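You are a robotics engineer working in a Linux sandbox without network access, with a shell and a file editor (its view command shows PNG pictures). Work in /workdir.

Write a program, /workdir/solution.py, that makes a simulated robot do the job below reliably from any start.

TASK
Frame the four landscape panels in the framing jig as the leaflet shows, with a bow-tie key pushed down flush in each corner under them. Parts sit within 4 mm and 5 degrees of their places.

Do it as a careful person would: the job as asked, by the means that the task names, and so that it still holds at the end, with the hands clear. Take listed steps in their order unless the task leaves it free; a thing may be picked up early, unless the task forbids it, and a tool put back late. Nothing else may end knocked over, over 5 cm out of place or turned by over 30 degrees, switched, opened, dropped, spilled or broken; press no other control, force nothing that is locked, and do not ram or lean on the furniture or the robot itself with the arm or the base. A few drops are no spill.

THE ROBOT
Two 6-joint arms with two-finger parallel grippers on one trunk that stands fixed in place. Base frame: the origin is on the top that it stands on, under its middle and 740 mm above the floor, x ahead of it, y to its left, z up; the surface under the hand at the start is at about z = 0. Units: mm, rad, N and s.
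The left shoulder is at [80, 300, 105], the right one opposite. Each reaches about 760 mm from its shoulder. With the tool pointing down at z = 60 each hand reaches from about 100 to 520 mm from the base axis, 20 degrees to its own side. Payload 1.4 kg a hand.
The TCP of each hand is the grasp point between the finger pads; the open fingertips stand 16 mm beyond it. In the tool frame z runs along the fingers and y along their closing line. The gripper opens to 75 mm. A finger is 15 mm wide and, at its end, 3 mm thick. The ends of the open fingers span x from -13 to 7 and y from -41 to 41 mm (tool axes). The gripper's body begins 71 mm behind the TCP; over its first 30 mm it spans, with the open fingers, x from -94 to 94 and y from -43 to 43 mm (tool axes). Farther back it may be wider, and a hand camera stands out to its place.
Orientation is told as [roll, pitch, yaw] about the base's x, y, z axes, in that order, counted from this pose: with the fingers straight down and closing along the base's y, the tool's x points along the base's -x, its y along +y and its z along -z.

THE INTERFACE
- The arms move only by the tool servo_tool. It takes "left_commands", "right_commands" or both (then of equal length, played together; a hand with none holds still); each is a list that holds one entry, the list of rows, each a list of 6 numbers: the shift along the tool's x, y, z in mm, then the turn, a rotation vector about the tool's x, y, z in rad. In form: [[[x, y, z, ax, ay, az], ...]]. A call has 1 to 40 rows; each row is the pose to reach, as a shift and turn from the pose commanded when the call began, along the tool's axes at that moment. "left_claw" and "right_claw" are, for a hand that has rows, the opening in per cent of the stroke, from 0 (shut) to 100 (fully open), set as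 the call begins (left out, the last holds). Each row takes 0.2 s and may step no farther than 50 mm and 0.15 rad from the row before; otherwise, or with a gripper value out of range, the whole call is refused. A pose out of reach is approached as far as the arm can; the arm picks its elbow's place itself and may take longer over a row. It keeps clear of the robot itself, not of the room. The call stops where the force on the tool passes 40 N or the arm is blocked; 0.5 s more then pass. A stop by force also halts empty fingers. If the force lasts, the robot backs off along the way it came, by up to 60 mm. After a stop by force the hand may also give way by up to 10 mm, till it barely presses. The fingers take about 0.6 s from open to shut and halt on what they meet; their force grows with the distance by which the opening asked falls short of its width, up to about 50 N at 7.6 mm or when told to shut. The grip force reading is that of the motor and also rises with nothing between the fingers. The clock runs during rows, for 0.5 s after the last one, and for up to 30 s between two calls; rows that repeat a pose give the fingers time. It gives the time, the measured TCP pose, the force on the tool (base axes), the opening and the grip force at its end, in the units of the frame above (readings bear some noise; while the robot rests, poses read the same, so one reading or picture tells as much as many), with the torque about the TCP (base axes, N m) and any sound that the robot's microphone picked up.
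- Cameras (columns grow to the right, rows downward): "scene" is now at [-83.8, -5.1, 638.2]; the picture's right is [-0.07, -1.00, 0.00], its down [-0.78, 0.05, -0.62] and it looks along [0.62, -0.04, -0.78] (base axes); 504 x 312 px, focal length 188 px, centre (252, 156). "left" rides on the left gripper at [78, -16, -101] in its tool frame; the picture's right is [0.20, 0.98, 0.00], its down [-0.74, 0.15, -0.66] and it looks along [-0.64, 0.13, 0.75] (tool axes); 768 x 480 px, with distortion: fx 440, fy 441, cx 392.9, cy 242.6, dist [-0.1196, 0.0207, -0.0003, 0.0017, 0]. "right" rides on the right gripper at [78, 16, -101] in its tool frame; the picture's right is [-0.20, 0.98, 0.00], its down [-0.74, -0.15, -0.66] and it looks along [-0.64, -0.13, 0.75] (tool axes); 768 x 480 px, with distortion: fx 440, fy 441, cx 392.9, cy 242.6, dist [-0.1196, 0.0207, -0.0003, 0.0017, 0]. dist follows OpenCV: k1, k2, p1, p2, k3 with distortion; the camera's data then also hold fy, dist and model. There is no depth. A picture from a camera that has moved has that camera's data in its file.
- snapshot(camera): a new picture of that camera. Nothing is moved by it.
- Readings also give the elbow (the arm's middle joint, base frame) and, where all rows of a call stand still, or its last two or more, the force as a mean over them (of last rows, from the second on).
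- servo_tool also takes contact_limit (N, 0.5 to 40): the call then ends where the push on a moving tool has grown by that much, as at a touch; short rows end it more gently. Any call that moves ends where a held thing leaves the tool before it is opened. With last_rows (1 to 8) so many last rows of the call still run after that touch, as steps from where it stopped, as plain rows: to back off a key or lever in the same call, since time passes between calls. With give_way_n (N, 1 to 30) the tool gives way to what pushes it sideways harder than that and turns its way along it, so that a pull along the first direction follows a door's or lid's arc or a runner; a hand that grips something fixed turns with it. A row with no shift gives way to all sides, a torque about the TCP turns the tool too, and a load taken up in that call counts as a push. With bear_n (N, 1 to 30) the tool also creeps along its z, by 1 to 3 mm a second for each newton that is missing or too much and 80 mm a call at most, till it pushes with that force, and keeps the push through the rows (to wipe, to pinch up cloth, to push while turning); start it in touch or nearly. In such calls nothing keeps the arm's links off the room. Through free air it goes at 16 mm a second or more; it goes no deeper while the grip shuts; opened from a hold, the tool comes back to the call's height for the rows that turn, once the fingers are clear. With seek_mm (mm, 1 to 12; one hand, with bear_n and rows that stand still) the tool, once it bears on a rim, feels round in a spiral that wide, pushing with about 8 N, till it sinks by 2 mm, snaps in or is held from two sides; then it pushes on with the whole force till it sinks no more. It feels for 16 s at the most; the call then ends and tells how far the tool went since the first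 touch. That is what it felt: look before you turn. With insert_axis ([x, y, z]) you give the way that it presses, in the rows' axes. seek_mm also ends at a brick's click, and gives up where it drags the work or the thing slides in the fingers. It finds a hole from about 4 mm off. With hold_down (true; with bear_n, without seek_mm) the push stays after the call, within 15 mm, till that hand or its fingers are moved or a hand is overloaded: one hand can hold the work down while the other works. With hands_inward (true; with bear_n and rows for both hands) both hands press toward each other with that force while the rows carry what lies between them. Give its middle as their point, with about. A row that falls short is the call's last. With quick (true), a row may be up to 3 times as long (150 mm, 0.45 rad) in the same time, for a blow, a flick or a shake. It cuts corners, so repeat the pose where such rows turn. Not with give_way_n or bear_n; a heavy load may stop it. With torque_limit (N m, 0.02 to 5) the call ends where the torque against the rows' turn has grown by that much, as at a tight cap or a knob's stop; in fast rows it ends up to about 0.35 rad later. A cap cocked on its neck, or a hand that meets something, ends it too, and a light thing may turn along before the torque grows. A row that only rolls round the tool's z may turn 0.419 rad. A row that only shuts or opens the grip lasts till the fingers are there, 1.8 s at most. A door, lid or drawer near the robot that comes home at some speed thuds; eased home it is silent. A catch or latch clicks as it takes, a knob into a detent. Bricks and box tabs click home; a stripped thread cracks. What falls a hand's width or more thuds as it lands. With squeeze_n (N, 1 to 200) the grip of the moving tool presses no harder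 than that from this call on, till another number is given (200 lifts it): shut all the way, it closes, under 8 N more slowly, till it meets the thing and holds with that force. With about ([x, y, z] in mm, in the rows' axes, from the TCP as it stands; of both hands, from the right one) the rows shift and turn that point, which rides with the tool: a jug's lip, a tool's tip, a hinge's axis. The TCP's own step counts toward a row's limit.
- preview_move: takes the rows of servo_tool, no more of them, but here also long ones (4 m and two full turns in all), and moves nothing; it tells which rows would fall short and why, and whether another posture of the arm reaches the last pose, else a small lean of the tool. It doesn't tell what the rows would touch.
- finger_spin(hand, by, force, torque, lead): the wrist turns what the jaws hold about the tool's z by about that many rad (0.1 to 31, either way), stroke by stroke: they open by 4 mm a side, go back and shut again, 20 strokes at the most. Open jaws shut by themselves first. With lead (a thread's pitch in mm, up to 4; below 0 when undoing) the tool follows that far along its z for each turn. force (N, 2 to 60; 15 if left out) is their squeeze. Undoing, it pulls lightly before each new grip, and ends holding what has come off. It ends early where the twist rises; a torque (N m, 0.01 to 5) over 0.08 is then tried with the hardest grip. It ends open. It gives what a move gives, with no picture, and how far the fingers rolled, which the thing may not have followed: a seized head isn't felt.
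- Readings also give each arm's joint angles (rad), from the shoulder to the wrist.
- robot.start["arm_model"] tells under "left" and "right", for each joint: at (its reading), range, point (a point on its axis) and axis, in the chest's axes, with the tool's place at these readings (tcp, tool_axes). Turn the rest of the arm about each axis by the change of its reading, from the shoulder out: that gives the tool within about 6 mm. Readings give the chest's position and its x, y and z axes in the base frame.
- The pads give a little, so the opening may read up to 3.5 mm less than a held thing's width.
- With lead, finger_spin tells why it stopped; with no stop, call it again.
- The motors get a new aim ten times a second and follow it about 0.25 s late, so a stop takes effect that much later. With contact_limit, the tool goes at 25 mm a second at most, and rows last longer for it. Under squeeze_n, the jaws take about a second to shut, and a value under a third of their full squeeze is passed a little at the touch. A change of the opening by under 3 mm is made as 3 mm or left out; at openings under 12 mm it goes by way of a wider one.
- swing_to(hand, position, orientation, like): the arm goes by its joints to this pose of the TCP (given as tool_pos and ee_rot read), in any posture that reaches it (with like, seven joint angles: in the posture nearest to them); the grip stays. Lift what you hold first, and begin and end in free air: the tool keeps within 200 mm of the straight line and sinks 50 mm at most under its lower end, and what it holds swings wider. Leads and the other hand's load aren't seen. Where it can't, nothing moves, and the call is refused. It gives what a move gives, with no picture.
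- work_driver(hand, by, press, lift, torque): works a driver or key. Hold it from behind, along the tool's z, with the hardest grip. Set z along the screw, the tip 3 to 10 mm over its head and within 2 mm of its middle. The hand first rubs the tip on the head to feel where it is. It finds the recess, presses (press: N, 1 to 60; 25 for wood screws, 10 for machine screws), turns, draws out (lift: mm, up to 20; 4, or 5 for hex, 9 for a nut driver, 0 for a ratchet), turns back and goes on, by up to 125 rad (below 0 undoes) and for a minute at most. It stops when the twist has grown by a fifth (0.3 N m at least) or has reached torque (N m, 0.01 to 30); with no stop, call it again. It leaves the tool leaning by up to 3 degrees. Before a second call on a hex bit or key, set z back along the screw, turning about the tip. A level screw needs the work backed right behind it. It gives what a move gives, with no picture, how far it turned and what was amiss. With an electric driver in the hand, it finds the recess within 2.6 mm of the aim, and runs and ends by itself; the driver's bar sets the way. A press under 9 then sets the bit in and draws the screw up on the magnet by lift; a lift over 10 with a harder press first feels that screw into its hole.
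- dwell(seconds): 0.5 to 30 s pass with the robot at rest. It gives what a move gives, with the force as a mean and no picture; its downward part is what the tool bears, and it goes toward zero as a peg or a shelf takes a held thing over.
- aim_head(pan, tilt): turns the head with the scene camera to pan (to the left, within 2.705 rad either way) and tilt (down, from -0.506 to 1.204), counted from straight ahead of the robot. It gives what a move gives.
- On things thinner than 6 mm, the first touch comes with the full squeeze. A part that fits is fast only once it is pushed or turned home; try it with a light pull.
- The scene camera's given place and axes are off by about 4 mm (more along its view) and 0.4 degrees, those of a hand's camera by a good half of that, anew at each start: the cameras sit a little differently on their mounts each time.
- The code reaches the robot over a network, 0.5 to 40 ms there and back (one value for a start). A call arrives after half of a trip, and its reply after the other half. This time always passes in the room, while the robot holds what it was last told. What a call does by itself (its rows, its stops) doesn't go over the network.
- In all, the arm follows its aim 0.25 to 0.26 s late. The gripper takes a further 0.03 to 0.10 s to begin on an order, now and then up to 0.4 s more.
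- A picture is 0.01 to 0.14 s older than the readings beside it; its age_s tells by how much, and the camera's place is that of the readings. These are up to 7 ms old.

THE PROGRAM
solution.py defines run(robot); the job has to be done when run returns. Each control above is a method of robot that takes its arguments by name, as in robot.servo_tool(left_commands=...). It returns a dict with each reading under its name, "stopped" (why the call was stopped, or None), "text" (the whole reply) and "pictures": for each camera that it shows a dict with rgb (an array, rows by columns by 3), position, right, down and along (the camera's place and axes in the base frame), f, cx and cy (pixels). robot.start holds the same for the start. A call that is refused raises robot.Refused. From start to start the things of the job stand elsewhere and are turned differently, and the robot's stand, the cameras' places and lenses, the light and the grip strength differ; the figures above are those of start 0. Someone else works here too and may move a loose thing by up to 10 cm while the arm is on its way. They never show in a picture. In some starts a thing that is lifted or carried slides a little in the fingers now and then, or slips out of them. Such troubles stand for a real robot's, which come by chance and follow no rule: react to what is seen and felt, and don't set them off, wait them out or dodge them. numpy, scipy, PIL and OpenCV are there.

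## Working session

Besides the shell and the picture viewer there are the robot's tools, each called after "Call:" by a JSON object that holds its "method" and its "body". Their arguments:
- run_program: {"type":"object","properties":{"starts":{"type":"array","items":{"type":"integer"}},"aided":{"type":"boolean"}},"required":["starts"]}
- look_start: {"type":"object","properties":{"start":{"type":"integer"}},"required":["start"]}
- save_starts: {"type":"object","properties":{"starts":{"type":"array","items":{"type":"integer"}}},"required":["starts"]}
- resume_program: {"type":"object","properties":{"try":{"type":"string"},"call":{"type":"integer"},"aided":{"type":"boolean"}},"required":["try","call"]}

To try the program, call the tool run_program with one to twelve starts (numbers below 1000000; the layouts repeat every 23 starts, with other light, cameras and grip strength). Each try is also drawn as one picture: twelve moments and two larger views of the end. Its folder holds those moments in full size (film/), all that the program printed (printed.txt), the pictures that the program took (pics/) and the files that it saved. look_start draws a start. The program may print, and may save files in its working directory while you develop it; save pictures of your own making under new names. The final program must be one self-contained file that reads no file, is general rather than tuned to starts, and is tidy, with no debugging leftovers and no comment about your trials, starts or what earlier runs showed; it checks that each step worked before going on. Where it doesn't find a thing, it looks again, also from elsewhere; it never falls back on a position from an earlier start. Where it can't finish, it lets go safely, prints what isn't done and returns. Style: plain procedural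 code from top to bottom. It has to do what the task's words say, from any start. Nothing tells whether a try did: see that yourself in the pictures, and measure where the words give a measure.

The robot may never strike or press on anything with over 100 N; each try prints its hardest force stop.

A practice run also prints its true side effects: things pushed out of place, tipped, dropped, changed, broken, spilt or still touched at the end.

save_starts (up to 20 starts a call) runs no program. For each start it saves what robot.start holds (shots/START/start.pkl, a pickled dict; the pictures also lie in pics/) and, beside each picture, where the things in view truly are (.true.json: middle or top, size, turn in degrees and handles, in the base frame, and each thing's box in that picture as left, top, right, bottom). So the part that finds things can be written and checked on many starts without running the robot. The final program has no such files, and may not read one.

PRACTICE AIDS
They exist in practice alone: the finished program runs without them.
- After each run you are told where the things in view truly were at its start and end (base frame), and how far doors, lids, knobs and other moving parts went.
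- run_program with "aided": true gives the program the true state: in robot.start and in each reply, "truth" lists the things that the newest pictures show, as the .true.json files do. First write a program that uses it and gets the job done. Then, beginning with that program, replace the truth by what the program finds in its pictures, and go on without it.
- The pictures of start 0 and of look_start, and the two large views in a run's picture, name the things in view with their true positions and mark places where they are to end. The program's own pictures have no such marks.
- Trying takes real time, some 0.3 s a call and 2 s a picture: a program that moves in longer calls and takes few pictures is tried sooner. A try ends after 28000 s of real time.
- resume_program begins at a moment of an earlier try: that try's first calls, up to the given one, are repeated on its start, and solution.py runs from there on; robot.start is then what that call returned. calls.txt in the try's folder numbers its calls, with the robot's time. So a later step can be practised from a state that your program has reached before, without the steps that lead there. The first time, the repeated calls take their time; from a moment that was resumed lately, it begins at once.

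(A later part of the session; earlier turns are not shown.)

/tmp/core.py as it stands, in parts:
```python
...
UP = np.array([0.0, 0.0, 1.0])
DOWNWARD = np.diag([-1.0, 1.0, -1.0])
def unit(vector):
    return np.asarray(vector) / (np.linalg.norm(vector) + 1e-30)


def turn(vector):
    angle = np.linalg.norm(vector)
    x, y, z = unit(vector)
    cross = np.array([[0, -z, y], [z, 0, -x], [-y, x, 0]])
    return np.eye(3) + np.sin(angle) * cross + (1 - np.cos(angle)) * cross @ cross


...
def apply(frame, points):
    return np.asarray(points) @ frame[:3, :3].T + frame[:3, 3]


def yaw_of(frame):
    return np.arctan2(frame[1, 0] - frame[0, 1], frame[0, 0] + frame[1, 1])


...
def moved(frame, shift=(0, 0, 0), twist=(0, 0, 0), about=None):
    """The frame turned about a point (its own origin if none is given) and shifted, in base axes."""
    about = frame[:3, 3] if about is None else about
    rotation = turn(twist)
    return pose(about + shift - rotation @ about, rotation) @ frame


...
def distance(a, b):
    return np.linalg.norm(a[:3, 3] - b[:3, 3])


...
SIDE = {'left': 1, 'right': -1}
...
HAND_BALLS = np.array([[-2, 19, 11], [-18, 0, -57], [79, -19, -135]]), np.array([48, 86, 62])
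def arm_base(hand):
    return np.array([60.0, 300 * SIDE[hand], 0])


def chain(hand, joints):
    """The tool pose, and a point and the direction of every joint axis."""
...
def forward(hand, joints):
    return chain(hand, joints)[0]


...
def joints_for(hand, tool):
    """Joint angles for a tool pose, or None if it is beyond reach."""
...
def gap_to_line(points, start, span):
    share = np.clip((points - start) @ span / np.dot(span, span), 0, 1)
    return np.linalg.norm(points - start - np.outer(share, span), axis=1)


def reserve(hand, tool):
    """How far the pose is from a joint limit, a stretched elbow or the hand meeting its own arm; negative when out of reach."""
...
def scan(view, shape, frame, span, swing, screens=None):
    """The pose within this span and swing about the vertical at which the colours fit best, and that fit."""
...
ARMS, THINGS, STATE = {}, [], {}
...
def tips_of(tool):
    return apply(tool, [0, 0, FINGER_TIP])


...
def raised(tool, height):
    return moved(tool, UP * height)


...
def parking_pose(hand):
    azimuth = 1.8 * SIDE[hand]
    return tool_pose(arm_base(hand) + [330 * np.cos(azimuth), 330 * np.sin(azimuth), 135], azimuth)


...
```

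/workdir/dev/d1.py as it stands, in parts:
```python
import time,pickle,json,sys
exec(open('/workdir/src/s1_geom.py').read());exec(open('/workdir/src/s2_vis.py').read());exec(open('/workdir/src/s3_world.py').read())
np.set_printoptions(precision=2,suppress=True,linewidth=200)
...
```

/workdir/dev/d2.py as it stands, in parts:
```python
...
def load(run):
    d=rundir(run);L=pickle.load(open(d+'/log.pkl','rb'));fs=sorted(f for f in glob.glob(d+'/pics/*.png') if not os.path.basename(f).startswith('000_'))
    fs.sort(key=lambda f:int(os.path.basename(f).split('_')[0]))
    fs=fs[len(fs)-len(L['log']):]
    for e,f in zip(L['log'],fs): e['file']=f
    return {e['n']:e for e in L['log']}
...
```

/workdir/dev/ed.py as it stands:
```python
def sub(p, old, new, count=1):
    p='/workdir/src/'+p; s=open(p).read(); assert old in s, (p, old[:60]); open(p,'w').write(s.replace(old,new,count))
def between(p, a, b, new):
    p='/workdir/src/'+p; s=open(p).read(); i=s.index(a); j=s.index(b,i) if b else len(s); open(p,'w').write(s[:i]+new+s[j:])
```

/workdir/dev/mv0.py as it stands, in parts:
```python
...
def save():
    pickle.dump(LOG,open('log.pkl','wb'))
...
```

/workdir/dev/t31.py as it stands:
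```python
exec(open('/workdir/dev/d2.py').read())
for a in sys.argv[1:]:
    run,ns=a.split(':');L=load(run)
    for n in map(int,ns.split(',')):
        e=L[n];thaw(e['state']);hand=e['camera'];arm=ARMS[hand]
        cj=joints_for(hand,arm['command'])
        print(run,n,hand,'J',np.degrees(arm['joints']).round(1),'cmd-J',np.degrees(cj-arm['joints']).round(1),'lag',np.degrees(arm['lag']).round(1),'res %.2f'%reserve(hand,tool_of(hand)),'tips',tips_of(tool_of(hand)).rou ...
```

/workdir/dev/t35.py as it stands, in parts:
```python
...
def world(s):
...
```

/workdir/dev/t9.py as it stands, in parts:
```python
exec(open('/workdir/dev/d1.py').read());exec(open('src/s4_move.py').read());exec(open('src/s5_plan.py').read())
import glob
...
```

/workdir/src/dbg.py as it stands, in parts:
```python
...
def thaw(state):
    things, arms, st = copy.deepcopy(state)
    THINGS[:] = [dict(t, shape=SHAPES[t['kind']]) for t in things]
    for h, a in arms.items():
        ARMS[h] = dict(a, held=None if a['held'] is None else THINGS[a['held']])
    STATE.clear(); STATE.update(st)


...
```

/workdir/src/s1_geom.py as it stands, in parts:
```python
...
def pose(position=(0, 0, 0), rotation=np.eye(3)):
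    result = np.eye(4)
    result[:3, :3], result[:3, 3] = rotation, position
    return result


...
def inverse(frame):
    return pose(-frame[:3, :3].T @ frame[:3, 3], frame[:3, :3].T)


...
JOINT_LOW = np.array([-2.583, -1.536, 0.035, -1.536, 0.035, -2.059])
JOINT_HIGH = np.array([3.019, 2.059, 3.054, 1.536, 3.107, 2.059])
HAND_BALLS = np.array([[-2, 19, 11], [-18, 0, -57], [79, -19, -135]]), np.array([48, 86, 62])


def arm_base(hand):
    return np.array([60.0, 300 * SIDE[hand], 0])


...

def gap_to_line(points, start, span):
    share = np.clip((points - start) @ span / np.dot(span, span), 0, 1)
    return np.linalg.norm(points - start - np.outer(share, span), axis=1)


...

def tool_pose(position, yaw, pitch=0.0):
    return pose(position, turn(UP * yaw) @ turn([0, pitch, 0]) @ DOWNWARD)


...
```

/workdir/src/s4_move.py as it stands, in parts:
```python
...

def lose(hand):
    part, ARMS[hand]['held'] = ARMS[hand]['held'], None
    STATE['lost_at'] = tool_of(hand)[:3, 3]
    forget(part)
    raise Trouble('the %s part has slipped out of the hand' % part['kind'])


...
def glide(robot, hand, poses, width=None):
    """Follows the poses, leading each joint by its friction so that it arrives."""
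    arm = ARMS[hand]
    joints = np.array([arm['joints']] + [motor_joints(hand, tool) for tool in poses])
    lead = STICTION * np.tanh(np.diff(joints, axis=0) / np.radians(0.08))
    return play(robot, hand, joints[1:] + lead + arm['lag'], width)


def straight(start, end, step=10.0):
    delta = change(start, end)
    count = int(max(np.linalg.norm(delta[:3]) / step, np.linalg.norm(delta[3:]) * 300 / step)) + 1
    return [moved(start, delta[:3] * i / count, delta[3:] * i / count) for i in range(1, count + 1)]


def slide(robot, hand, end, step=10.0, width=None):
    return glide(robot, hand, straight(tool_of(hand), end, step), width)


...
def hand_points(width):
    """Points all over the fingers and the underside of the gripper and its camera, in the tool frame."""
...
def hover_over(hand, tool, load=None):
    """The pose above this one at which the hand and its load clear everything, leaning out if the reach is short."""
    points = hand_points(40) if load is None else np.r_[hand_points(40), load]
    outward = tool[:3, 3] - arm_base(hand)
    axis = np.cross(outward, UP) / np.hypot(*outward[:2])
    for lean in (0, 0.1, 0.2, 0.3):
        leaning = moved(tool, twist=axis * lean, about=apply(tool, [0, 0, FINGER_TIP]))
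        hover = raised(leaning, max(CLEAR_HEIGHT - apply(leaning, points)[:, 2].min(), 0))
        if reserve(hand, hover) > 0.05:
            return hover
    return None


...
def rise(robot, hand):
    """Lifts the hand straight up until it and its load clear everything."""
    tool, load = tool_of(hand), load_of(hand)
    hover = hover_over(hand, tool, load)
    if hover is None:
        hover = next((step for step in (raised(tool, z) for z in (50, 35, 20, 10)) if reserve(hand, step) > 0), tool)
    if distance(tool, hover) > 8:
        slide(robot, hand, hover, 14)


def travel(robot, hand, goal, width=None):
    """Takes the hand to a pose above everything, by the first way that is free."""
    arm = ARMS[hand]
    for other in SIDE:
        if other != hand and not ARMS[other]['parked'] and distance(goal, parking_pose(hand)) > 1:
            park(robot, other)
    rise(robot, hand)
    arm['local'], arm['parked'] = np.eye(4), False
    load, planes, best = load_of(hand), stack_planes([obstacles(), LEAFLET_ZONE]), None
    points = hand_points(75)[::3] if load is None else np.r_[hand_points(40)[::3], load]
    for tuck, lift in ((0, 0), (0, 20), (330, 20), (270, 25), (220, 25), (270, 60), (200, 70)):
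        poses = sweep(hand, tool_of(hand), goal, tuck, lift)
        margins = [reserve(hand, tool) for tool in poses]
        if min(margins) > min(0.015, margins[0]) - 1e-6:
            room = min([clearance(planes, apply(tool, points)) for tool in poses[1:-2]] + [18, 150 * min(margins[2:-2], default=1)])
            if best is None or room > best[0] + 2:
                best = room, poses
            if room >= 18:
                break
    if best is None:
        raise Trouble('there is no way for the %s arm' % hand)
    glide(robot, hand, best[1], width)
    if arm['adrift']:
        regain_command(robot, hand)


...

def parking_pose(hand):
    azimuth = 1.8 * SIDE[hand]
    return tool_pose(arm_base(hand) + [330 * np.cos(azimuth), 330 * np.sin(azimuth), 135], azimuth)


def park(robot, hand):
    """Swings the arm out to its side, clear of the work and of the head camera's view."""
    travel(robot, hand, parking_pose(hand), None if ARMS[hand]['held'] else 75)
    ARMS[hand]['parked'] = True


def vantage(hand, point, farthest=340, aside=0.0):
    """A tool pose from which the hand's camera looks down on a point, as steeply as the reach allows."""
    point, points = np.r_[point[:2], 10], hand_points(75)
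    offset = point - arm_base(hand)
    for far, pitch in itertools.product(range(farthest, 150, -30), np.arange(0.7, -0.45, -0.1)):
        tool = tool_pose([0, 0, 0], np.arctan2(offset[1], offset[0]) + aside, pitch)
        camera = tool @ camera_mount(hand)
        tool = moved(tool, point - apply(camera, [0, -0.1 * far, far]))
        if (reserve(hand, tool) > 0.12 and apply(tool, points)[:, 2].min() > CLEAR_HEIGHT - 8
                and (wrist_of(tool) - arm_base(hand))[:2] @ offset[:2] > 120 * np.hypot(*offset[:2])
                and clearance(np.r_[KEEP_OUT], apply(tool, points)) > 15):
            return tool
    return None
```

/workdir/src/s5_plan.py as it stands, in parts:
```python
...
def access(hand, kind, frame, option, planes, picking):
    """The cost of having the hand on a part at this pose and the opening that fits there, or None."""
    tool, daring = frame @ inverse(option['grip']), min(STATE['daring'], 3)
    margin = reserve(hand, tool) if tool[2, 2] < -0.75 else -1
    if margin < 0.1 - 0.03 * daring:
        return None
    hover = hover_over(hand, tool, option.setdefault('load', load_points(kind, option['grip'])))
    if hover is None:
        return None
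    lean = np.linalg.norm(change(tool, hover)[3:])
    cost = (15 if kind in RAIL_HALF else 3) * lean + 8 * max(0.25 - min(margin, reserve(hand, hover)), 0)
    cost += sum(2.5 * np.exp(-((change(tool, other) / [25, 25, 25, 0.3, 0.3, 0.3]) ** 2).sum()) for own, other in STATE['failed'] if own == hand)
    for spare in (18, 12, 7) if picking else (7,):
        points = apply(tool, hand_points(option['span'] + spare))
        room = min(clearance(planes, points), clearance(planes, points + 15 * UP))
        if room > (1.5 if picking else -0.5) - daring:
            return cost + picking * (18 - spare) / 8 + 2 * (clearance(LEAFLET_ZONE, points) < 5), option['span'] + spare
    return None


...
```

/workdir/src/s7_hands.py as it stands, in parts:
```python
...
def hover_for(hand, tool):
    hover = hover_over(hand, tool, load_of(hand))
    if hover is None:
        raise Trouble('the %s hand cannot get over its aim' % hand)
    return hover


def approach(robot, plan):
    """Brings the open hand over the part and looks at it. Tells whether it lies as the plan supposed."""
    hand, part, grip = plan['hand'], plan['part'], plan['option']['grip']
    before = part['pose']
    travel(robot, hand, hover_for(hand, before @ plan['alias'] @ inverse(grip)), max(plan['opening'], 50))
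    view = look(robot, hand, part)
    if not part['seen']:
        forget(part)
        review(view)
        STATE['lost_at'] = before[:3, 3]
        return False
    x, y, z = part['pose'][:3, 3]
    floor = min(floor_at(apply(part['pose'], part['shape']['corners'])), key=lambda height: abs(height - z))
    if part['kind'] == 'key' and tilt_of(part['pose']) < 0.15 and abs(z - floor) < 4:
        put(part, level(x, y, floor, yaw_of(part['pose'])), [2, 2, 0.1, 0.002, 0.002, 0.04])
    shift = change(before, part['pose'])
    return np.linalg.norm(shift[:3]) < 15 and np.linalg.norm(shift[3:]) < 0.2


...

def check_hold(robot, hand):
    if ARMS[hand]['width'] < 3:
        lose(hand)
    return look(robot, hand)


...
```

```bash
cd /workdir; cat > dev/t40.py <<'EOF'
import pickle,re,collections
exec(open('/tmp/core.py').read())
from scipy.optimize import least_squares
np.set_printoptions(precision=1,suppress=True,linewidth=200)
o=sum((pickle.load(open(f'runs/029_start{s}/scan.pkl','rb')) for s in (1,2,3,4)),[])
B=[];F=[]
for h,A,Z,t,mode,w,oj in o:
    if t.startswith('every'): F.append((h,Z,mode));continue
    m=re.match(r"\w+ hand would fall short: row 5 \(row 5: the arm would meet the (robot's body|other arm); short by ([\d.]+) mm and ([\d.]+) rad",t)
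    if m and float(m[3])<0.01 and float(m[2])<distance(A,Z)-4:
        B.append((h,moved(Z,unit(A[:3,3]-Z[:3,3])*float(m[2])),mode,m[1]))
print(collections.Counter((b[2],b[3]) for b in B),collections.Counter(f[2] for f in F))
pickle.dump((B,F),open('/tmp/b2.pkl','wb'))
def hand_gap(hand,tool):
    joints=joints_for(hand,tool)
    centres = (apply(tool, HAND_BALLS[0] * [1, SIDE[hand], 1]) - arm_base(hand)) @ turn(-UP * SIDE[hand] * joints[0])
    upper_arm = [264 * np.sin(joints[1]), 0, 264 * np.cos(joints[1])]
    gaps = np.minimum(gap_to_line(centres, [0, 0, -50], [35, 0, 139]), gap_to_line(centres, [20, 0, 105], upper_arm) - 9)
    return (gaps - HAND_BALLS[1]).min()
g=np.array([hand_gap(h,P) for h,P,m,k in B if m==0]);print('own',np.percentile(g,[0,1,5,25,50,75,95,99,100]))
r=np.array([np.hypot(*(P[:2,3]-arm_base(h)[:2])) for h,P,m,k in B if m==0]);print('r',np.percentile(r,[0,1,5,25,50]))
print('smallest r at z<25')
L=[]
for h,P,m,k in B+[(h,P,m,'free') for h,P,m in F]:
    d=tips_of(P)-arm_base(h)
    if m==0 and d[2]<15:
        az=np.arctan2(d[1],d[0]);Q=turn(-UP*az)@P[:3,:3]
        L.append((np.hypot(*d[:2]),h[0],k,'relyaw %.2f'%(yaw_of(Q@DOWNWARD)*SIDE[h]),'z',(Q[:,2]*[1,SIDE[h],1]).round(2).tolist(),'roll %.2f'%(P[2,1]*SIDE[h]),'gap %.1f'%hand_gap(h,P),'res %.2f'%reserve(h,P),'resup %.2f'%reserve(h,raised(P,25))))
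for l in sorted(L)[:25]: print('%.0f'%l[0],*l[1:])
EOF
python3 dev/t40.py
```

```text
Counter({(0, "robot's body"): 2217, (1, "robot's body"): 1951, (2, "robot's body"): 1703, (2, 'other arm'): 323, (1, 'other arm'): 9}) Counter({1: 421, 2: 326, 0: 121})
own [-25.2 -18.6 -11.7  -4.5  -0.9   2.8  25.1  38.8 100.5]
r [ 54.  63.  77.  95. 111.]
smallest r at z<25
47 l robot's body relyaw 0.82 z [-0.48, -0.24, -0.84] roll 0.19 gap -23.5 res -0.18 resup -0.23
48 l robot's body relyaw 0.98 z [-0.52, -0.44, -0.74] roll 0.19 gap -23.5 res -0.18 resup -0.22
48 r robot's body relyaw 0.90 z [-0.43, -0.54, -0.72] roll -0.00 gap -23.1 res -0.17 resup -0.22
48 l robot's body relyaw 0.88 z [-0.53, -0.19, -0.83] roll 0.28 gap -22.8 res -0.17 resup -0.22
51 r robot's body relyaw 0.72 z [-0.62, -0.2, -0.76] roll 0.26 gap -18.6 res -0.14 resup -0.19
51 l robot's body relyaw 1.01 z [-0.37, -0.6, -0.71] roll 0.00 gap -21.9 res -0.16 resup -0.20
51 r robot's body relyaw 0.08 z [-0.33, 0.28, -0.9] roll 0.31 gap -25.2 res -0.19 resup -0.20
53 r robot's body relyaw 0.75 z [-0.46, -0.44, -0.77] roll -0.01 gap -18.2 res -0.13 resup -0.18
54 l robot's body relyaw 0.19 z [-0.55, 0.1, -0.83] roll 0.20 gap -6.3 res -0.03 resup -0.08
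54 l robot's body relyaw 0.74 z [-0.52, -0.47, -0.72] roll 0.00 gap -16.7 res -0.12 resup -0.17
55 l robot's body relyaw 0.77 z [-0.48, -0.52, -0.7] roll -0.04 gap -16.3 res -0.12 resup -0.16
55 r robot's body relyaw 1.01 z [-0.34, -0.54, -0.77] roll -0.00 gap -18.3 res -0.13 resup -0.17
56 r robot's body relyaw 0.86 z [-0.32, -0.37, -0.87] roll -0.00 gap -18.6 res -0.13 resup -0.17
56 r robot's body relyaw 0.92 z [-0.43, -0.56, -0.71] roll -0.00 gap -17.0 res -0.12 resup -0.16
57 r robot's body relyaw 0.61 z [-0.55, -0.38, -0.75] roll -0.00 gap -12.2 res -0.08 resup -0.13
58 r robot's body relyaw 0.80 z [-0.33, -0.35, -0.88] roll -0.00 gap -15.0 res -0.11 resup -0.15
58 r robot's body relyaw 1.27 z [-0.2, -0.66, -0.72] roll -0.00 gap -15.3 res -0.11 resup -0.14
58 r robot's body relyaw 1.14 z [-0.27, -0.6, -0.76] roll -0.00 gap -15.8 res -0.11 resup -0.14
58 l robot's body relyaw 0.80 z [-0.3, -0.31, -0.9] roll 0.00 gap -20.1 res -0.15 resup -0.16
59 r robot's body relyaw 0.86 z [-0.36, -0.42, -0.83] roll -0.00 gap -13.8 res -0.10 resup -0.14
60 l robot's body relyaw 0.76 z [-0.44, -0.5, -0.74] roll -0.06 gap -10.9 res -0.07 resup -0.12
60 l robot's body relyaw 1.23 z [-0.42, -0.39, -0.82] roll 0.27 gap -16.2 res -0.11 resup -0.15
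61 r robot's body relyaw 0.95 z [-0.43, -0.57, -0.71] roll 0.01 gap -12.1 res -0.08 resup -0.12
62 r robot's body relyaw 0.96 z [-0.48, -0.15, -0.86] roll 0.31 gap -14.2 res -0.10 resup -0.15
62 l robot's body relyaw 1.09 z [-0.22, -0.57, -0.79] roll -0.07 gap -13.2 res -0.09 resup -0.13
```

```bash
cd /workdir; cat > dev/t41.py <<'EOF'
import pickle,sys
exec(open('/tmp/core.py').read())
from scipy.optimize import least_squares
np.set_printoptions(precision=1,suppress=True,linewidth=200)
B,F=pickle.load(open('/tmp/b2.pkl','rb'))
M=np.diag([1,-1,1,1.])
def prep(L):
    T=[];P=[];J=[]
    for e in L:
        t=e[1] if e[0]=='left' else M@e[1]@M
        j=joints_for('left',t);_,p,a=chain('left',j);T.append(t);P.append(p);J.append(j)
    return np.array(T),np.array(P),np.array(J)
b,f=prep(B),prep(F);mode=np.array([e[2]+(e[3]=='other arm')*(3-e[2]) for e in B])
def seg(c,a,s):
    d=c-a;t=np.clip((d*s).sum(-1,keepdims=True)/(s*s).sum(-1,keepdims=True),0,1);return np.linalg.norm(d-t*s,axis=-1)
def gaps(x,D):
    T,P,J=D;S=x[:4*K].reshape(K,4);p=x[4*K:]
    c=np.einsum('nij,kj->nki',T[:,:3,:3],S[:,:3])+T[:,None,:3,3]
    base=arm_base('left');out=np.stack([np.cos(-J[:,0]),np.sin(-J[:,0]),0*J[:,0]],1)
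    g=[seg(c,base+[0,0,-50],np.array([0,0,50+p[0]]))-p[1]-S[:,3],
       seg(c,P[:,None,1],(P[:,2]-P[:,1])[:,None])-p[2]-S[:,3],
       seg(c,arm_base('right')+[0,0,-50],np.array([0,0,50+p[3]]))-p[4]-S[:,3],
       seg(c,np.array([p[5],0,-50]),np.array([0,0,50+p[6]]))-p[7]-S[:,3],
       seg(c,np.array([p[8],0,p[9]]),np.array([p[10],0,400]))-p[11]-S[:,3]]
    w=P[:,[3,4]]
    h=[seg(w,np.array([p[5],0,-50]),np.array([0,0,50+p[6]]))-p[7]-p[12:14],seg(w,np.array([p[8],0,p[9]]),np.array([p[10],0,400]))-p[11]-p[12:14]]
    return np.concatenate([a.reshape(len(T),-1) for a in g+h],1)
rng=np.random.default_rng(int(sys.argv[1]))
K=int(sys.argv[2])
S=np.array([[0,25,0,10],[0,-25,0,10],[-70,0,-85,30],[70,-16,-110,35],[-30,0,-45,25],[0,0,-120,40],[60,0,-75,20],[-44,0,-166,35],[-80,25,-80,15],[-80,-25,-80,15]],float)[:K]
x0=np.r_[(S+rng.normal(0,4,S.shape)).ravel(),100,40,35,120,45,0,40,55,0,50,-100,35,35,35]
sub=rng.permutation(len(B))[:2500];bs=tuple(a[sub] for a in b)
r=least_squares(lambda x:np.r_[gaps(x,bs).min(1),np.minimum(gaps(x,f).min(1),0),(x-x0)*.1],x0,loss='soft_l1',f_scale=3,max_nfev=40)
G=gaps(r.x,b);g=G.min(1)
print(r.x[:4*K].reshape(-1,4).round().tolist(),r.x[4*K:].round().tolist())
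for m in range(4): print(m,np.percentile(g[mode==m],[0,1,5,25,50,75,95,99,100]))
print(np.bincount(G.argmin(1),minlength=5*K+4)[:5*K].reshape(5,K),np.bincount(G.argmin(1),minlength=5*K+4)[5*K:])
for i in np.argsort(-g)[:8]: print(mode[i],g[i].round(),b[0][i][:3,3],np.degrees(b[2][i]).round())
EOF
(python3 dev/t41.py 0 5 > /tmp/a.txt & python3 dev/t41.py 1 8 > /tmp/b.txt; wait); cat /tmp/a.txt /tmp/b.txt
```

```text
[[1.0, 44.0, -66.0, 9.0], [-16.0, 2.0, -21.0, 34.0], [-55.0, 0.0, -72.0, 52.0], [81.0, -18.0, -125.0, 20.0], [-7.0, -24.0, -60.0, 27.0]] [120.0, 51.0, 47.0, -8.0, 102.0, -2.0, 27.0, 58.0, 6.0, 92.0, -194.0, 23.0, 65.0, 35.0]
0 [-16.3 -10.2  -7.   -2.6  -0.1   4.   26.4  40.   56.2]
1 [-23.2 -15.1  -9.2  -2.7   0.8   4.6  17.6  29.3  50.2]
2 [-39.5 -32.6 -24.7 -10.3  -0.5   7.9  17.1  24.3  31.4]
3 [-35.7 -34.7 -28.8 -21.5 -11.6   3.2  22.8  37.2  39.3]
[[  17   38    2    6    9]
 [ 492  157  181  941  360]
 [   0 1883  159   22  197]
 [  21  423  251  103  188]
 [  17   54  168  357  117]] [ 0  0 39  1]
0 56.0 [112.2 425.6  18.3] [-104.   22.  131.   68.   67.   25.]
0 52.0 [120.8 404.6  32.1] [-60.  10. 128.  72.  97.  30.]
0 51.0 [175.1 162.9  21.3] [ 96. -10. 153.  45. 125. -67.]
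1 50.0 [   5.  -142.    56.4] [106.  43.  62.  74.  98. -72.]
0 48.0 [173.1 184.   10.1] [ 86.  -8. 150.  49. 114. -65.]
0 46.0 [105.5 416.4  27.4] [-76.  11. 128.  70.  91.  24.]
0 46.0 [193.8 193.5  13.4] [ 91.  -1. 155.  42. 131. -54.]
1 45.0 [  16.  -130.8   35.8] [103.  51.  53.  81.  96. -50.]
[[-13.0, 11.0, -8.0, 29.0], [26.0, -37.0, -15.0, -11.0], [-61.0, -13.0, -61.0, 43.0], [82.0, -18.0, -124.0, 24.0], [-30.0, -1.0, -48.0, 24.0], [-23.0, 0.0, -66.0, 58.0], [59.0, -7.0, -79.0, -3.0], [-74.0, 39.0, -110.0, 32.0]] [100.0, 38.0, 42.0, -5.0, 98.0, -2.0, 25.0, 54.0, 21.0, 56.0, -182.0, 18.0, 68.0, 35.0]
0 [-17.5 -12.4  -7.8  -3.4   0.4   3.8  26.4  38.8  57.2]
1 [-19.4 -13.6  -9.1  -3.    0.7   5.1  17.4  29.4  49.3]
2 [-35.5 -30.8 -23.2  -8.9   0.5   9.2  19.5  28.1  37.2]
3 [-32.2 -30.1 -25.8 -17.9 -11.8   0.   22.1  36.4  40.9]
[[  12    0    0    0    0    2    0    0]
 [  74   33   10  920    0 1113    0   37]
 [1097  163  306   22    0  625    0   43]
 [ 141   99  192   82    0  268    1    6]
 [  17   12  216  383    0  272    2   18]] [ 0  0 36  1]
0 57.0 [112.2 425.6  18.3] [-104.   22.  131.   68.   67.   25.]
0 52.0 [120.8 404.6  32.1] [-60.  10. 128.  72.  97.  30.]
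1 49.0 [   5.  -142.    56.4] [106.  43.  62.  74.  98. -72.]
0 47.0 [118.4 427.2  11.2] [-90.  -3. 140.  56.  79.  38.]
0 47.0 [105.5 416.4  27.4] [-76.  11. 128.  70.  91.  24.]
0 46.0 [123.2 404.3  24.7] [-89.  15. 132.  70.  78.  40.]
0 45.0 [193.8 193.5  13.4] [ 91.  -1. 155.  42. 131. -54.]
0 45.0 [117.8 422.   38. ] [-103.   11.  134.   69.   68.   30.]
```

```bash
cd /workdir; cat > dev/t41.py <<'EOF'
import pickle,sys
exec(open('/tmp/core.py').read())
from scipy.optimize import least_squares
np.set_printoptions(precision=1,suppress=True,linewidth=200)
B,F=pickle.load(open('/tmp/b2.pkl','rb'))
M=np.diag([1,-1,1,1.])
def prep(L):
    T=[];P=[];J=[]
    for e in L:
        t=e[1] if e[0]=='left' else M@e[1]@M
        j=joints_for('left',t);_,p,a=chain('left',j);T.append(t);P.append(p);J.append(j)
    return np.array(T),np.array(P),np.array(J)
b,f=prep(B),prep(F);mode=np.array([e[2]+(e[3]=='other arm')*(3-e[2]) for e in B])
def seg(c,a,s):
    d=c-a;t=np.clip((d*s).sum(-1,keepdims=True)/(s*s).sum(-1,keepdims=True),0,1);return np.linalg.norm(d-t*s,axis=-1)
def bx(c,m,h): return np.linalg.norm(np.maximum(abs(c-m)-h,0),axis=-1)
def rot(c,a):
    a=np.reshape(a,(-1,1));return np.stack([c[...,0]*np.cos(a)+c[...,1]*np.sin(a),-c[...,0]*np.sin(a)+c[...,1]*np.cos(a),c[...,2]],-1)
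names='plate base shoulder upper oplate obase oshoulder oupper ring post'.split()
JP=joints_for('right',parking_pose('right'));PP=chain('right',JP)[1]
def gaps(x,D):
    T,P,J=D;S=x[:4*K].reshape(K,4);p=x[4*K:]
    c=np.einsum('nij,kj->nki',T[:,:3,:3],S[:,:3])+T[:,None,:3,3]
    g=[]
    for base,az,s,e,m in ((arm_base('left'),-J[:,0],P[:,None,1],P[:,None,2],1),(arm_base('right'),JP[0],PP[1],PP[2],-1)):
        d=c-base;t=rot(d,az)*[1,m,1]
        g+=[bx(d,[p[0],0,0],[p[1],p[2],p[3]]),bx(d,0,[p[4],p[5],p[6]]),seg(t,np.array([p[7],-p[8],p[9]]),np.array([0,2*p[8],0]))-p[10],seg(c,s,e-s)-p[11]]
    g+=[np.hypot(np.maximum(np.hypot(c[...,0],c[...,1])-p[12],0),np.maximum(c[...,2]-p[13],0)),seg(c,np.array([p[14],0,p[15]]),np.array([p[16],0,400]))-p[17]]
    return np.stack(g,1)-S[:,3]
if __name__=='__main__':
  rng=np.random.default_rng(int(sys.argv[1]))
  K=int(sys.argv[2])
  S=np.array([[0,22,8,20],[0,-22,8,20],[-25,28,-35,25],[-25,-28,-35,25],[-75,25,-85,30],[-75,-25,-85,30],[80,-18,-125,35],[70,20,-85,25],[-44,0,-166,45],[0,0,-110,50],[70,-25,-85,25]],float)[:K]
  x0=np.r_[(S+rng.normal(0,3,S.shape)).ravel(),0,38,102,8,30,30,60,15,20,105,30,30,52,35,0,60,-150,30]
  sub=rng.permutation(len(B))[:2500];bs=tuple(a[sub] for a in b)
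  gm=lambda x,D:gaps(x,D).min((1,2))
  r=least_squares(lambda x:np.r_[gm(x,bs),np.minimum(gm(x,f),0),(x-x0)*.1],x0,loss='soft_l1',f_scale=3,max_nfev=35)
  G=gaps(r.x,b);g=G.min((1,2))
  print(r.x[:4*K].reshape(-1,4).round().tolist(),r.x[4*K:].round().tolist())
  for m in range(4): print(m,np.percentile(g[mode==m],[0,1,5,25,50,75,95,99,100]))
  for n,row in zip(names,np.bincount(G.reshape(len(G),-1).argmin(1),minlength=10*K).reshape(10,K)): print(n,row)
  for i in np.argsort(-g)[:5]: print(mode[i],g[i].round(),b[0][i][:3,3],np.degrees(b[2][i]).round())
  pickle.dump(r.x,open('/tmp/fit%d.pkl'%K,'wb'))
EOF
(timeout 550 python3 dev/t41.py 0 8 > /tmp/a.txt & timeout 550 python3 dev/t41.py 1 11 > /tmp/b.txt; wait); cat /tmp/a.txt /tmp/b.txt
```

```text
[[-2.0, 20.0, -12.0, 28.0], [-9.0, -15.0, -8.0, 34.0], [-3.0, 35.0, -64.0, 31.0], [-6.0, -24.0, -56.0, 38.0], [-48.0, -1.0, -75.0, 65.0], [-86.0, -38.0, -65.0, 25.0], [83.0, -19.0, -118.0, 30.0], [70.0, -9.0, -94.0, 18.0]] [-43.0, 59.0, 96.0, 56.0, 28.0, 81.0, 56.0, 15.0, 20.0, 92.0, 24.0, 33.0, 39.0, 48.0, 7.0, 84.0, -191.0, 12.0]
0 [-12.6  -9.1  -6.5  -2.6  -0.1   2.    4.9   8.   43.5]
1 [-22.4 -10.1  -6.1  -2.3   0.    2.4   7.3  19.3  53.5]
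2 [-14.9  -8.3  -5.5  -2.    0.2   2.    5.3   7.1   9.3]
3 [-8.6 -7.1 -5.1 -2.   0.   1.9  4.7 13.6 19.8]
plate [40 23 14 21 59  8  0  0]
base [147 127  32  36  72   7   0   0]
shoulder [ 8  1 27 18  1  0 15  9]
upper [116  51 317 168 156   0 723  17]
oplate [  6 285   0 119 127   0  66   4]
obase [  0 645   0 505 216   4  16   0]
oshoulder [  0  38   0  11 102  72   0   0]
oupper [ 0 40  0  1  4 52  0  0]
ring [109 301  28 167 117  80  59   4]
post [ 17  61  20  86 129 120 365  14]
1 53.0 [  15.  -154.5  115.3] [107.  41.  55.  78. 108. -64.]
1 44.0 [  45.6 -123.6   99.2] [106.  41.  62.  83. 112. -75.]
0 44.0 [133.8 133.6 105.8] [ 97.   5. 118.  85. 111. -55.]
0 40.0 [131.3 125.   64.7] [ 97.  -5. 131.  67. 110. -65.]
0 35.0 [178.2 138.7  24.7] [ 91.   4. 139.  52. 122. -61.]
[[-4.0, 19.0, -4.0, 26.0], [-7.0, -15.0, -5.0, 30.0], [-4.0, 34.0, -63.0, 30.0], [-19.0, -6.0, -58.0, 56.0], [-76.0, 26.0, -71.0, 34.0], [-75.0, -27.0, -67.0, 35.0], [85.0, -19.0, -120.0, 26.0], [67.0, 21.0, -97.0, -10.0], [-31.0, -19.0, -234.0, 45.0], [-29.0, 3.0, -75.0, 58.0], [83.0, -32.0, -107.0, 13.0]] [-45.0, 59.0, 99.0, 56.0, 30.0, 84.0, 57.0, 13.0, 20.0, 91.0, 26.0, 35.0, 41.0, 47.0, 8.0, 85.0, -196.0, 13.0]
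0 [-20.   -9.7  -6.8  -2.6  -0.1   2.2   4.8   6.5  39.7]
1 [-24.4  -9.3  -6.   -2.3   0.2   2.4   6.8  15.2  44.6]
2 [-10.8  -7.6  -5.7  -2.    0.3   2.3   5.1   6.7   8.6]
3 [-7.4 -6.3 -4.3 -1.5  0.1  1.6  5.5 18.1 28.9]
plate [22 12 11 35  5 22  0  0  0 12  1]
base [161 116  37  94  19  28   0   0   0  27   0]
shoulder [ 3  1 16 11  0  0  1  3  0  0  4]
upper [ 94  47 306 264   1   5 613  17   0 111 114]
oplate [  7 144   1 164  25   4  18   0   0   2  36]
obase [  4 539   0 956  37  15  14   0   0   2  14]
oshoulder [  0  34   0  69   0 126   0   0   0   0   0]
oupper [ 1 37  0  3  0 56  0  0  0  0  0]
ring [103 257  24 270  14 132  46   0   0   1  10]
post [ 13  58  18 123  44 162 266   0  38   0 103]
1 45.0 [  45.6 -123.6   99.2] [106.  41.  62.  83. 112. -75.]
1 44.0 [  15.  -154.5  115.3] [107.  41.  55.  78. 108. -64.]
0 40.0 [178.2 138.7  24.7] [ 91.   4. 139.  52. 122. -61.]
0 38.0 [133.8 133.6 105.8] [ 97.   5. 118.  85. 111. -55.]
0 35.0 [123.7 170.3 105.7] [ 97.   0. 123.  85. 110. -33.]
```

```bash
cd /workdir; cat > dev/t42.py <<'EOF'
exec(open('/workdir/dev/t41.py').read().split("names=")[0])
JP=joints_for('right',parking_pose('right'));PP=chain('right',JP)[1]
names='base base2 upper obase obase2 oupper ring post post2'.split()
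def gaps(x,D):
    T,P,J=D;S=x[:4*K].reshape(K,4);p=x[4*K:]
    c=np.einsum('nij,kj->nki',T[:,:3,:3],S[:,:3])+T[:,None,:3,3]
    g=[]
    for base,s,e in ((arm_base('left'),P[:,None,1],P[:,None,2]),(arm_base('right'),PP[1],PP[2])):
        d=c-base
        g+=[seg(d,np.array([p[0],-p[1],p[2]]),np.array([0,2*p[1],0]))-p[3],seg(d,np.array([p[4],0,0]),np.array([-p[4],0,p[5]]))-p[6],seg(c,s,e-s)-p[7]]
    post=[(np.array([p[8],0,-30]),np.array([0,0,30+p[9]]),p[10]),(np.array([p[11],0,60]),np.array([p[12],0,400]),p[13]),(np.array([p[14],-p[15],p[16]]),np.array([0,2*p[15],0]),p[17])]
    g+=[seg(c,a,s)-r for a,s,r in post]
    w=P[:,[3,4]]
    h=np.stack([seg(w,a,s)-r-p[18:20] for a,s,r in post],1)
    return np.concatenate([(np.stack(g,1)-S[:,3]).reshape(len(T),-1),h.reshape(len(T),-1)],1)
rng=np.random.default_rng(int(sys.argv[1]))
K=int(sys.argv[2])
S=np.array([[-4,19,-4,26],[-7,-15,-5,30],[-4,34,-63,30],[-19,-6,-58,56],[-76,26,-71,34],[-75,-27,-67,35],[85,-19,-120,26],[-29,3,-80,55]],float)[:K]
x0=np.r_[(S+rng.normal(0,1,S.shape)).ravel(),0,60,20,35,0,90,28,35,0,20,45,8,-150,20,0,50,105+100*int(sys.argv[1]),10,60,50]
keep=np.nonzero(b[0][:,0,3]>40)[0];b=tuple(a[keep] for a in b);mode=mode[keep]
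sub=rng.permutation(len(keep))[:3000];bs=tuple(a[sub] for a in b)
gm=lambda x,D:gaps(x,D).min(1)
r=least_squares(lambda x:np.r_[gm(x,bs),np.minimum(gm(x,f),0),(x-x0)*.1],x0,loss='soft_l1',f_scale=5,max_nfev=35)
G=gaps(r.x,b);g=G.min(1)
print(r.x[:4*K].reshape(-1,4).round().tolist(),r.x[4*K:].round().tolist())
for m in range(4): print(m,np.percentile(g[mode==m],[0,1,5,25,50,75,95,99,100]))
cnt=np.bincount(G.argmin(1),minlength=9*K+6)
for n,row in zip(names,cnt[:9*K].reshape(9,K)): print(n,row)
print(cnt[9*K:])
for i in np.argsort(-g)[:5]: print(mode[i],g[i].round(),b[0][i][:3,3],np.degrees(b[2][i]).round(),b[1][i][3],b[1][i][4])
EOF
(timeout 550 python3 dev/t42.py 0 8 > /tmp/a.txt & timeout 550 python3 dev/t42.py 1 7 > /tmp/b.txt; wait); cat /tmp/a.txt /tmp/b.txt; python3 dev/t31.py 028_start13:390 | cut -c1-250
```

```text
[[1.0, 22.0, -7.0, 20.0], [-5.0, -16.0, -1.0, 26.0], [-5.0, 33.0, -63.0, 30.0], [-20.0, -6.0, -59.0, 56.0], [-72.0, 20.0, -75.0, 38.0], [-80.0, -33.0, -66.0, 30.0], [83.0, -19.0, -118.0, 26.0], [-26.0, 4.0, -75.0, 57.0]] [11.0, 77.0, 44.0, 23.0, -33.0, 55.0, 38.0, 36.0, -1.0, 27.0, 45.0, 15.0, -141.0, 9.0, 8.0, 7.0, 90.0, 11.0, 61.0, 49.0]
0 [-19.4  -9.   -6.8  -2.5  -0.1   2.2   4.9   7.3  37.3]
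1 [-12.5  -8.6  -5.3  -1.9   0.3   2.3   5.7  12.6  53.3]
2 [-10.9  -8.1  -5.8  -2.1   0.3   2.5   4.9   7.   12.9]
3 [-11.6  -8.6  -5.5  -0.6   1.6   3.9   8.2  14.5  21.8]
base [154 109  55 146  23  40   0  35]
base2 [13  1  1  4  0  0  0  0]
upper [ 89  36 315 290   1   2 758 139]
obase [   4  591    2 1199   54   20   82    0]
obase2 [ 0 44  0 84  0  8  0  0]
oupper [  0  33   0  21   0 150   0   0]
ring [ 85 256  17 228  14 131  69   0]
post [  0   2   1  31  16  59 192   2]
post2 [  5  30   8  89  29  90 119   1]
[0 0 5 7 0 7]
1 53.0 [  45.6 -123.6   99.2] [106.  41.  62.  83. 112. -75.] [ -62.3 -127.6  308.4] [ -60.2 -120.2  234.8]
0 37.0 [178.2 138.7  24.7] [ 91.   4. 139.  52. 122. -61.] [ 56.8  66.3 206.4] [ 57.1  86.7 135.3]
1 34.0 [  44.  -130.1   25.6] [104.  41.  77.  59. 111. -48.] [ -48.5 -124.7  244. ] [ -49.4 -128.5  170.1]
0 31.0 [131.3 125.   64.7] [ 97.  -5. 131.  67. 110. -65.] [ 29.7  70.1 271.9] [ 31.9  86.8 199.9]
1 30.0 [  81.  -157.8   91.8] [105.  34.  83.  53. 128. -81.] [-45.7 -99.3 267.5] [ -49.  -111.6  194.7]
[[1.0, 23.0, -8.0, 18.0], [-10.0, -13.0, -13.0, 31.0], [-9.0, 27.0, -65.0, 34.0], [-7.0, -23.0, -58.0, 35.0], [-63.0, 16.0, -72.0, 42.0], [-72.0, -27.0, -66.0, 35.0], [83.0, -19.0, -119.0, 24.0]] [8.0, 76.0, 44.0, 27.0, -19.0, 60.0, 39.0, 39.0, 1.0, 30.0, 45.0, 18.0, -174.0, 15.0, 24.0, 80.0, 204.0, -33.0, 55.0, 42.0]
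0 [-13.1  -8.9  -6.5  -2.5  -0.2   2.    5.    8.2  29.7]
1 [-16.8  -9.1  -5.8  -2.1   0.4   2.9   7.3  12.8  48.7]
2 [-10.4  -7.2  -5.   -2.2   0.1   2.3   6.4   9.   11.5]
3 [-9.2 -8.5 -5.8 -1.1  1.3  3.2  7.6 16.6 24.4]
base [162 152  69  63  47  68   0]
base2 [8 0 2 3 0 0 0]
upper [ 99  56 419 237  33  23 767]
obase [   5 1066    2  591   79  108   80]
obase2 [ 0 52  0 51  0 38  0]
oupper [  0  42   0  11   0 172   0]
ring [ 90 312  17 130  11 155  58]
post [  7  45  16  78  37 172 325]
post2 [0 0 0 0 4 1 0]
[ 0  0  1  9  8 15]
1 49.0 [  45.6 -123.6   99.2] [106.  41.  62.  83. 112. -75.] [ -62.3 -127.6  308.4] [ -60.2 -120.2  234.8]
1 34.0 [  67.8 -110.7   35.2] [103.  48.  66.  79. 114. -61.] [ -48.  -152.5  235.3] [ -44.2 -136.5  163.1]
1 32.0 [  44.  -130.1   25.6] [104.  41.  77.  59. 111. -48.] [ -48.5 -124.7  244. ] [ -49.4 -128.5  170.1]
1 31.0 [  81.  -157.8   91.8] [105.  34.  83.  53. 128. -81.] [-45.7 -99.3 267.5] [ -49.  -111.6  194.7]
0 30.0 [190.1 164.3  14.3] [ 89.  11. 141.  51. 127. -50.] [ 65.7  61.3 174.4] [ 65.   90.6 106.4]
028_start13 390 right J [82.2 40.8 60.8 58.4 90.1 -0.5] cmd-J [ 0.4  0.6 -1.   0.7  0.3  0.8] lag [-0.3  1.9  1.3 -1.1 -0.2 -0.5] res 0.30 tips [129.4 189.   59.4] w 75.0 err [-0.2 -0.1  0.6 -1.1  0.6  1.5]
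```

```bash
cd /workdir; cat > /tmp/q.py <<'EOF'
exec(open('/workdir/dev/d2.py').read())
L=pickle.load(open('runs/028_start13/log.pkl','rb'));thaw(L['final'])
for h,a in ARMS.items(): print(h,np.degrees(a['joints']),tips_of(forward(h,a['joints'])),np.degrees(joints_for(h,a['command'])),chain(h,a['joints'])[1].round())
EOF
python3 /tmp/q.py; python3 -c "
from PIL import Image
im=Image.open('/workdir/runs/028_start13/film.png');print(im.size);w,h=im.size;im.crop((0,int(h*.55),w,h)).resize((1100,int(1100*h*.45/w))).save('/workdir/pics/m1.png')"
```

```text
left [-102.44   21.59   76.28   82.69   91.9    -0.45] [-15.45 612.65 121.61] [-102.16   21.28   75.7    83.24   91.8    -0.49] [[ 60. 300.   0.]
 [ 56. 320. 105.]
 [ 35. 414. 350.]
 [-19. 659. 376.]
 [-19. 659. 302.]
 [-19. 659. 302.]]
right [81.79 43.06 58.99 60.48 89.81 -0.96] [129.69 182.07  48.69] [81.79 43.06 58.99 60.48 89.81 -0.96] [[  60. -300.    0.]
 [  63. -280.  105.]
 [  89. -102.  298.]
 [ 125.  148.  305.]
 [ 128.  170.  235.]
 [ 128.  170.  235.]]
(1280, 1000)
```

View /workdir/pics/m1.png

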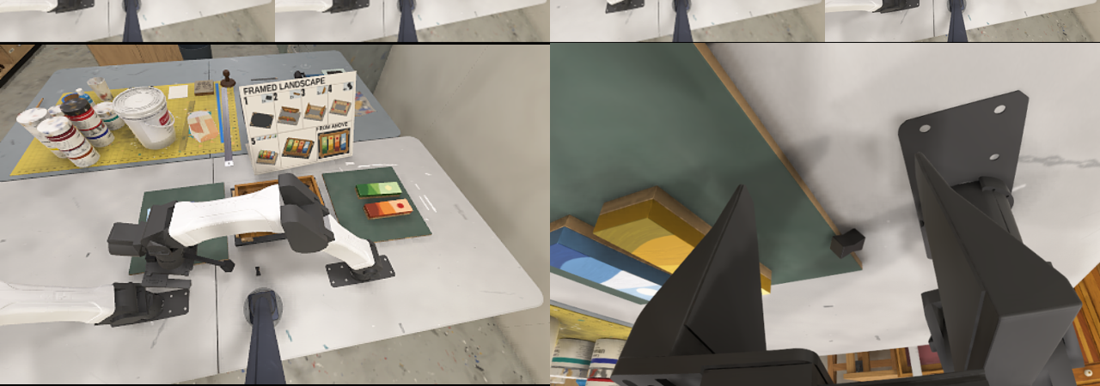

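```bash
cd /workdir; cat > /tmp/e7.py <<'EOF'
exec(open('/workdir/dev/ed.py').read())
between('s1_geom.py', 'HAND_BALLS =', '\n\ndef arm_base', '')
between('s1_geom.py', 'def gap_to_line', 'def tool_pose', '')
sub('s4_move.py', '''

def lose(hand):''', '''HAND_BALLS = np.array([[1, 23, -8, 18], [-10, -13, -13, 31], [-9, 27, -65, 34], [-7, -23, -58, 35],
                       [-63, 16, -72, 42], [-72, -27, -66, 35], [83, -19, -119, 24.0]])
POST_RODS = np.array([[1, 0, -30, 1, 0, 30, 45], [18, 0, 60, -156, 0, 460, 15]])


def parking_pose(hand):
    azimuth = 1.8 * SIDE[hand]
    return tool_pose(arm_base(hand) + [330 * np.cos(azimuth), 330 * np.sin(azimuth), 135], azimuth)


def rods_of(hand, points):
    """The foot and the upper arm as rods: two ends and a radius each."""
    foot = np.array([[8, -76, 44, 8, 76, 44, 27], [-19, 0, 0, 0, 0, 60, 39]]) + np.r_[arm_base(hand), arm_base(hand), 0]
    return np.vstack([foot, np.r_[points[1], points[2], 39]])


PARKED_RODS = {hand: rods_of(hand, chain(hand, joints_for(hand, parking_pose(hand)))[1]) for hand in SIDE}


def gap_between(balls, rods):
    start, span = rods[:, :3], rods[:, 3:6] - rods[:, :3]
    offsets = balls[:, None, :3] - start
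    share = np.clip((offsets * span).sum(2) / (span * span).sum(1), 0, 1)
    return (np.linalg.norm(offsets - share[..., None] * span, axis=2) - balls[:, 3:] - rods[:, 6]).min()


def reserve(hand, tool, width=40):
    """How far a pose is from a joint limit, a stretched elbow or the robot's own body; negative when out of reach."""
    errors = ARMS[hand]['errors']
    joints = joints_for(hand, pose(tool[:3, 3] - errors[6:], tool[:3, :3]))
    if joints is None:
        return -1.0
    joints = joints - errors[:6]
    margin = min((joints - JOINT_LOW).min(), (JOINT_HIGH - joints).min(), (joints[2] - 0.45) / 2)
    if margin < 0:
        return margin
    tool, points, _ = chain(hand, joints)
    balls = HAND_BALLS.copy()
    balls[:4, 1] += np.sign(balls[:4, 1]) * (width - 40) / 2
    balls[:, :3] = apply(tool, balls[:, :3] * [1, SIDE[hand], 1])
    forearm = np.c_[np.r_[np.linspace(points[2], points[3], 4)[1:], points[4:5]], [55, 55, 55, 45]]
    body = np.vstack([POST_RODS, rods_of(hand, points)] + [PARKED_RODS[other] for other in SIDE if other != hand])
    return min(margin, (min(gap_between(balls, body), gap_between(forearm, POST_RODS)) - 3) / 120)


def lose(hand):''')
between('s4_move.py', '''def parking_pose(hand):
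    azimuth = 1.8 * SIDE[hand]
    return tool_pose(arm_base(hand) + [330 * np.cos(azimuth), 330 * np.sin(azimuth), 135], azimuth)


def park(''', 'robot, hand):\n    """Swings', 'def park(')
between('s4_move.py', '''    """The pose above this one at which''', '''        hover = raised(leaning''', '''    """The pose above this one at which the hand and its load clear everything.

    Where the reach is short the hand leans out; near its own foot it is moved outward."""
    points = hand_points(40) if load is None else np.r_[hand_points(40), load]
    outward = unit((tool[:3, 3] - arm_base(hand)) * [1, 1, 0])
    for lean, shift in ((0, 0), (0.1, 0), (0.2, 0), (0.3, 0), (0, 20), (0, 40)):
        leaning = moved(tool, shift * outward, lean * np.cross(outward, UP), tips_of(tool))
''')
sub('s4_move.py', "        if reserve(hand, hover) > 0.05:", "        if reserve(hand, hover) > (0.12 if shift == 20 else 0.05):")
sub('s4_move.py', '''    if distance(tool, hover) > 8:
        slide(robot, hand, hover, 14)''', '''    start = raised(tool, 14) if np.linalg.norm((tips_of(hover) - tips_of(tool))[:2]) > 10 else tool
    if distance(tool, hover) > 8:
        glide(robot, hand, straight(tool, start, 14)[start is tool:] + straight(start, hover, 14))''')
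sub('s4_move.py', "margins = [reserve(hand, tool) for tool in poses]", "margins = [reserve(hand, tool, max(arm['width'], width or 0)) for tool in poses]")
sub('s4_move.py', "(reserve(hand, tool) > 0.12 and", "(reserve(hand, tool, 75) > 0.12 and")
sub('s4_move.py', "150 * min(margins[2:-2], default=1)", "120 * min(margins[2:-2], default=1)")
sub('s5_plan.py', "margin = reserve(hand, tool) if", "margin = reserve(hand, tool, option['span'] + 15) if")
sub('s5_plan.py', "cost += sum(2.5 * np.exp", "cost += sum(4 * np.exp")
sub('s7_hands.py', '''    travel(robot, hand, hover_for(hand, before @ plan['alias'] @ inverse(grip)), max(plan['opening'], 50))
''', '''    tool, opening = before @ plan['alias'] @ inverse(grip), max(plan['opening'], 50)
    hover = hover_for(hand, tool)
    behind = moved(hover, tool[:3, 2] * [0.8, 0.8, 0] * (tool[2, 3] - hover[2, 3]))
    travel(robot, hand, behind if reserve(hand, behind, opening) > min(reserve(hand, hover, opening), 0.15) else hover, opening)
''')
EOF
python3 /tmp/e7.py; ./build.sh; cat > dev/t43.py <<'EOF'
exec(open('/workdir/dev/t35.py').read().split("if __name__")[0])
world(0)
B,F=pickle.load(open('/tmp/b2.pkl','rb'))
t=time.time();g=np.array([reserve(e[0],e[1]) for e in B if e[1][0,3]>40])*120;print((time.time()-t)/len(g),np.percentile(g,[0,1,5,25,50,75,95,99,99.7,100]))
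g=np.array([reserve(e[0],e[1]) for e in F])*120;print(np.percentile(g,[0,1,5,25,50]))
print(reserve('right',forward('right',np.radians([82.2,40.8,60.8,58.4,90.1,-0.5])),75))
EOF
python3 dev/t43.py; python3 dev/t35.py 0 10 11 13 19
```

```text
2084 solution.py
0.00034943348252828953 [-20.48 -11.94  -8.99  -5.41  -3.05  -0.7    3.24   6.67   9.61  34.55]
[-21.58 -13.87  -6.44   1.27   3.46]
0.02116735699984839
0 4s sh(426,-547,t0)R c3.3 r0.28 | ke(167,295,t44)L>(135,25) c10.6 r0.11 | or(246,-591,t0)R c2.2 r0.43
10 11s sh(481,278,t11)L c2.7 r0.19 | ke(143,296,t0)L>(135,0) c13.1 r0.10 | bl(350,260,t0)L>(135,0) c3.1 r0.58
11 14s sh(428,-478,t0)R c2.3 r0.21 | ke(178,-365,t0)R>(185,25) c4.8 r0.15 | ke(156,269,t0)R>(185,25) c5.7 r0.02 D3 | ke(185,25,t0)L c0.4 r0.52 D3 | or(216,-424,t0)R c3.4 r0.46
13 11s ke(159,301,t38)L>(135,-25) c11.3 r0.14 | ke(285,-587,t90)R>(135,0) c12.7 r0.76 | bl(350,260,t0)L>(135,0) c3.1 r0.58
19 5s sh(433,-520,t0)R c2.3 r0.11 | ke(140,270,t0)L>(135,0) c12.4 r0.13 | bl(350,210,t0)R c2.1 r0.23
```

```bash
cd /workdir; for s in 6 9 10 11 19; do grep -m12 -E ' look ' runs/028_start$s/dbg.txt | sed -n 4p | cut -c1-150; done; python3 - <<'EOF'
import glob,re
from PIL import Image,ImageDraw
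W=Image.new('RGB',(1536,640))
for i,s in enumerate((6,9,10,11,19,0)):
    n=[l.split()[2] for l in open(f'/workdir/runs/028_start{s}/dbg.txt') if ' look ' in l][3]
    W.paste(Image.open(f'/workdir/runs/028_start{s}/dbg_{int(n):03d}.jpg').resize((512,320)),(i%3*512,i//3*320))
W.save('/workdir/pics/m1.png')
EOF
```

```text
  42.2 look 14 l loc[0.6 1.6 -0.2 0.2 0.2 0.3] ji0.88 ye0.95 bl0.94 lo0.90 bo0.89
  42.4 look 14 l loc[-1.8 1.0 -0.2 -0.1 0.4 0.0] ji0.84 ye0.92 bl0.94 lo0.85 ke0.66
  39.8 look 14 l loc[0.7 0.9 -0.2 0.2 -0.1 0.2] ji0.79 ye0.93 bl0.91 lo0.94 bo0.59 ke0.81
  39.0 look 14 l loc[0.1 1.4 -1.5 0.5 0.4 0.0] ji0.86 ye0.93 bl0.90 lo0.92 bo0.90
  41.7 look 14 l loc[-0.1 0.4 -0.4 0.3 -0.3 0.1] ji0.83 ye0.94 bl0.92 lo0.86 bo0.88
```

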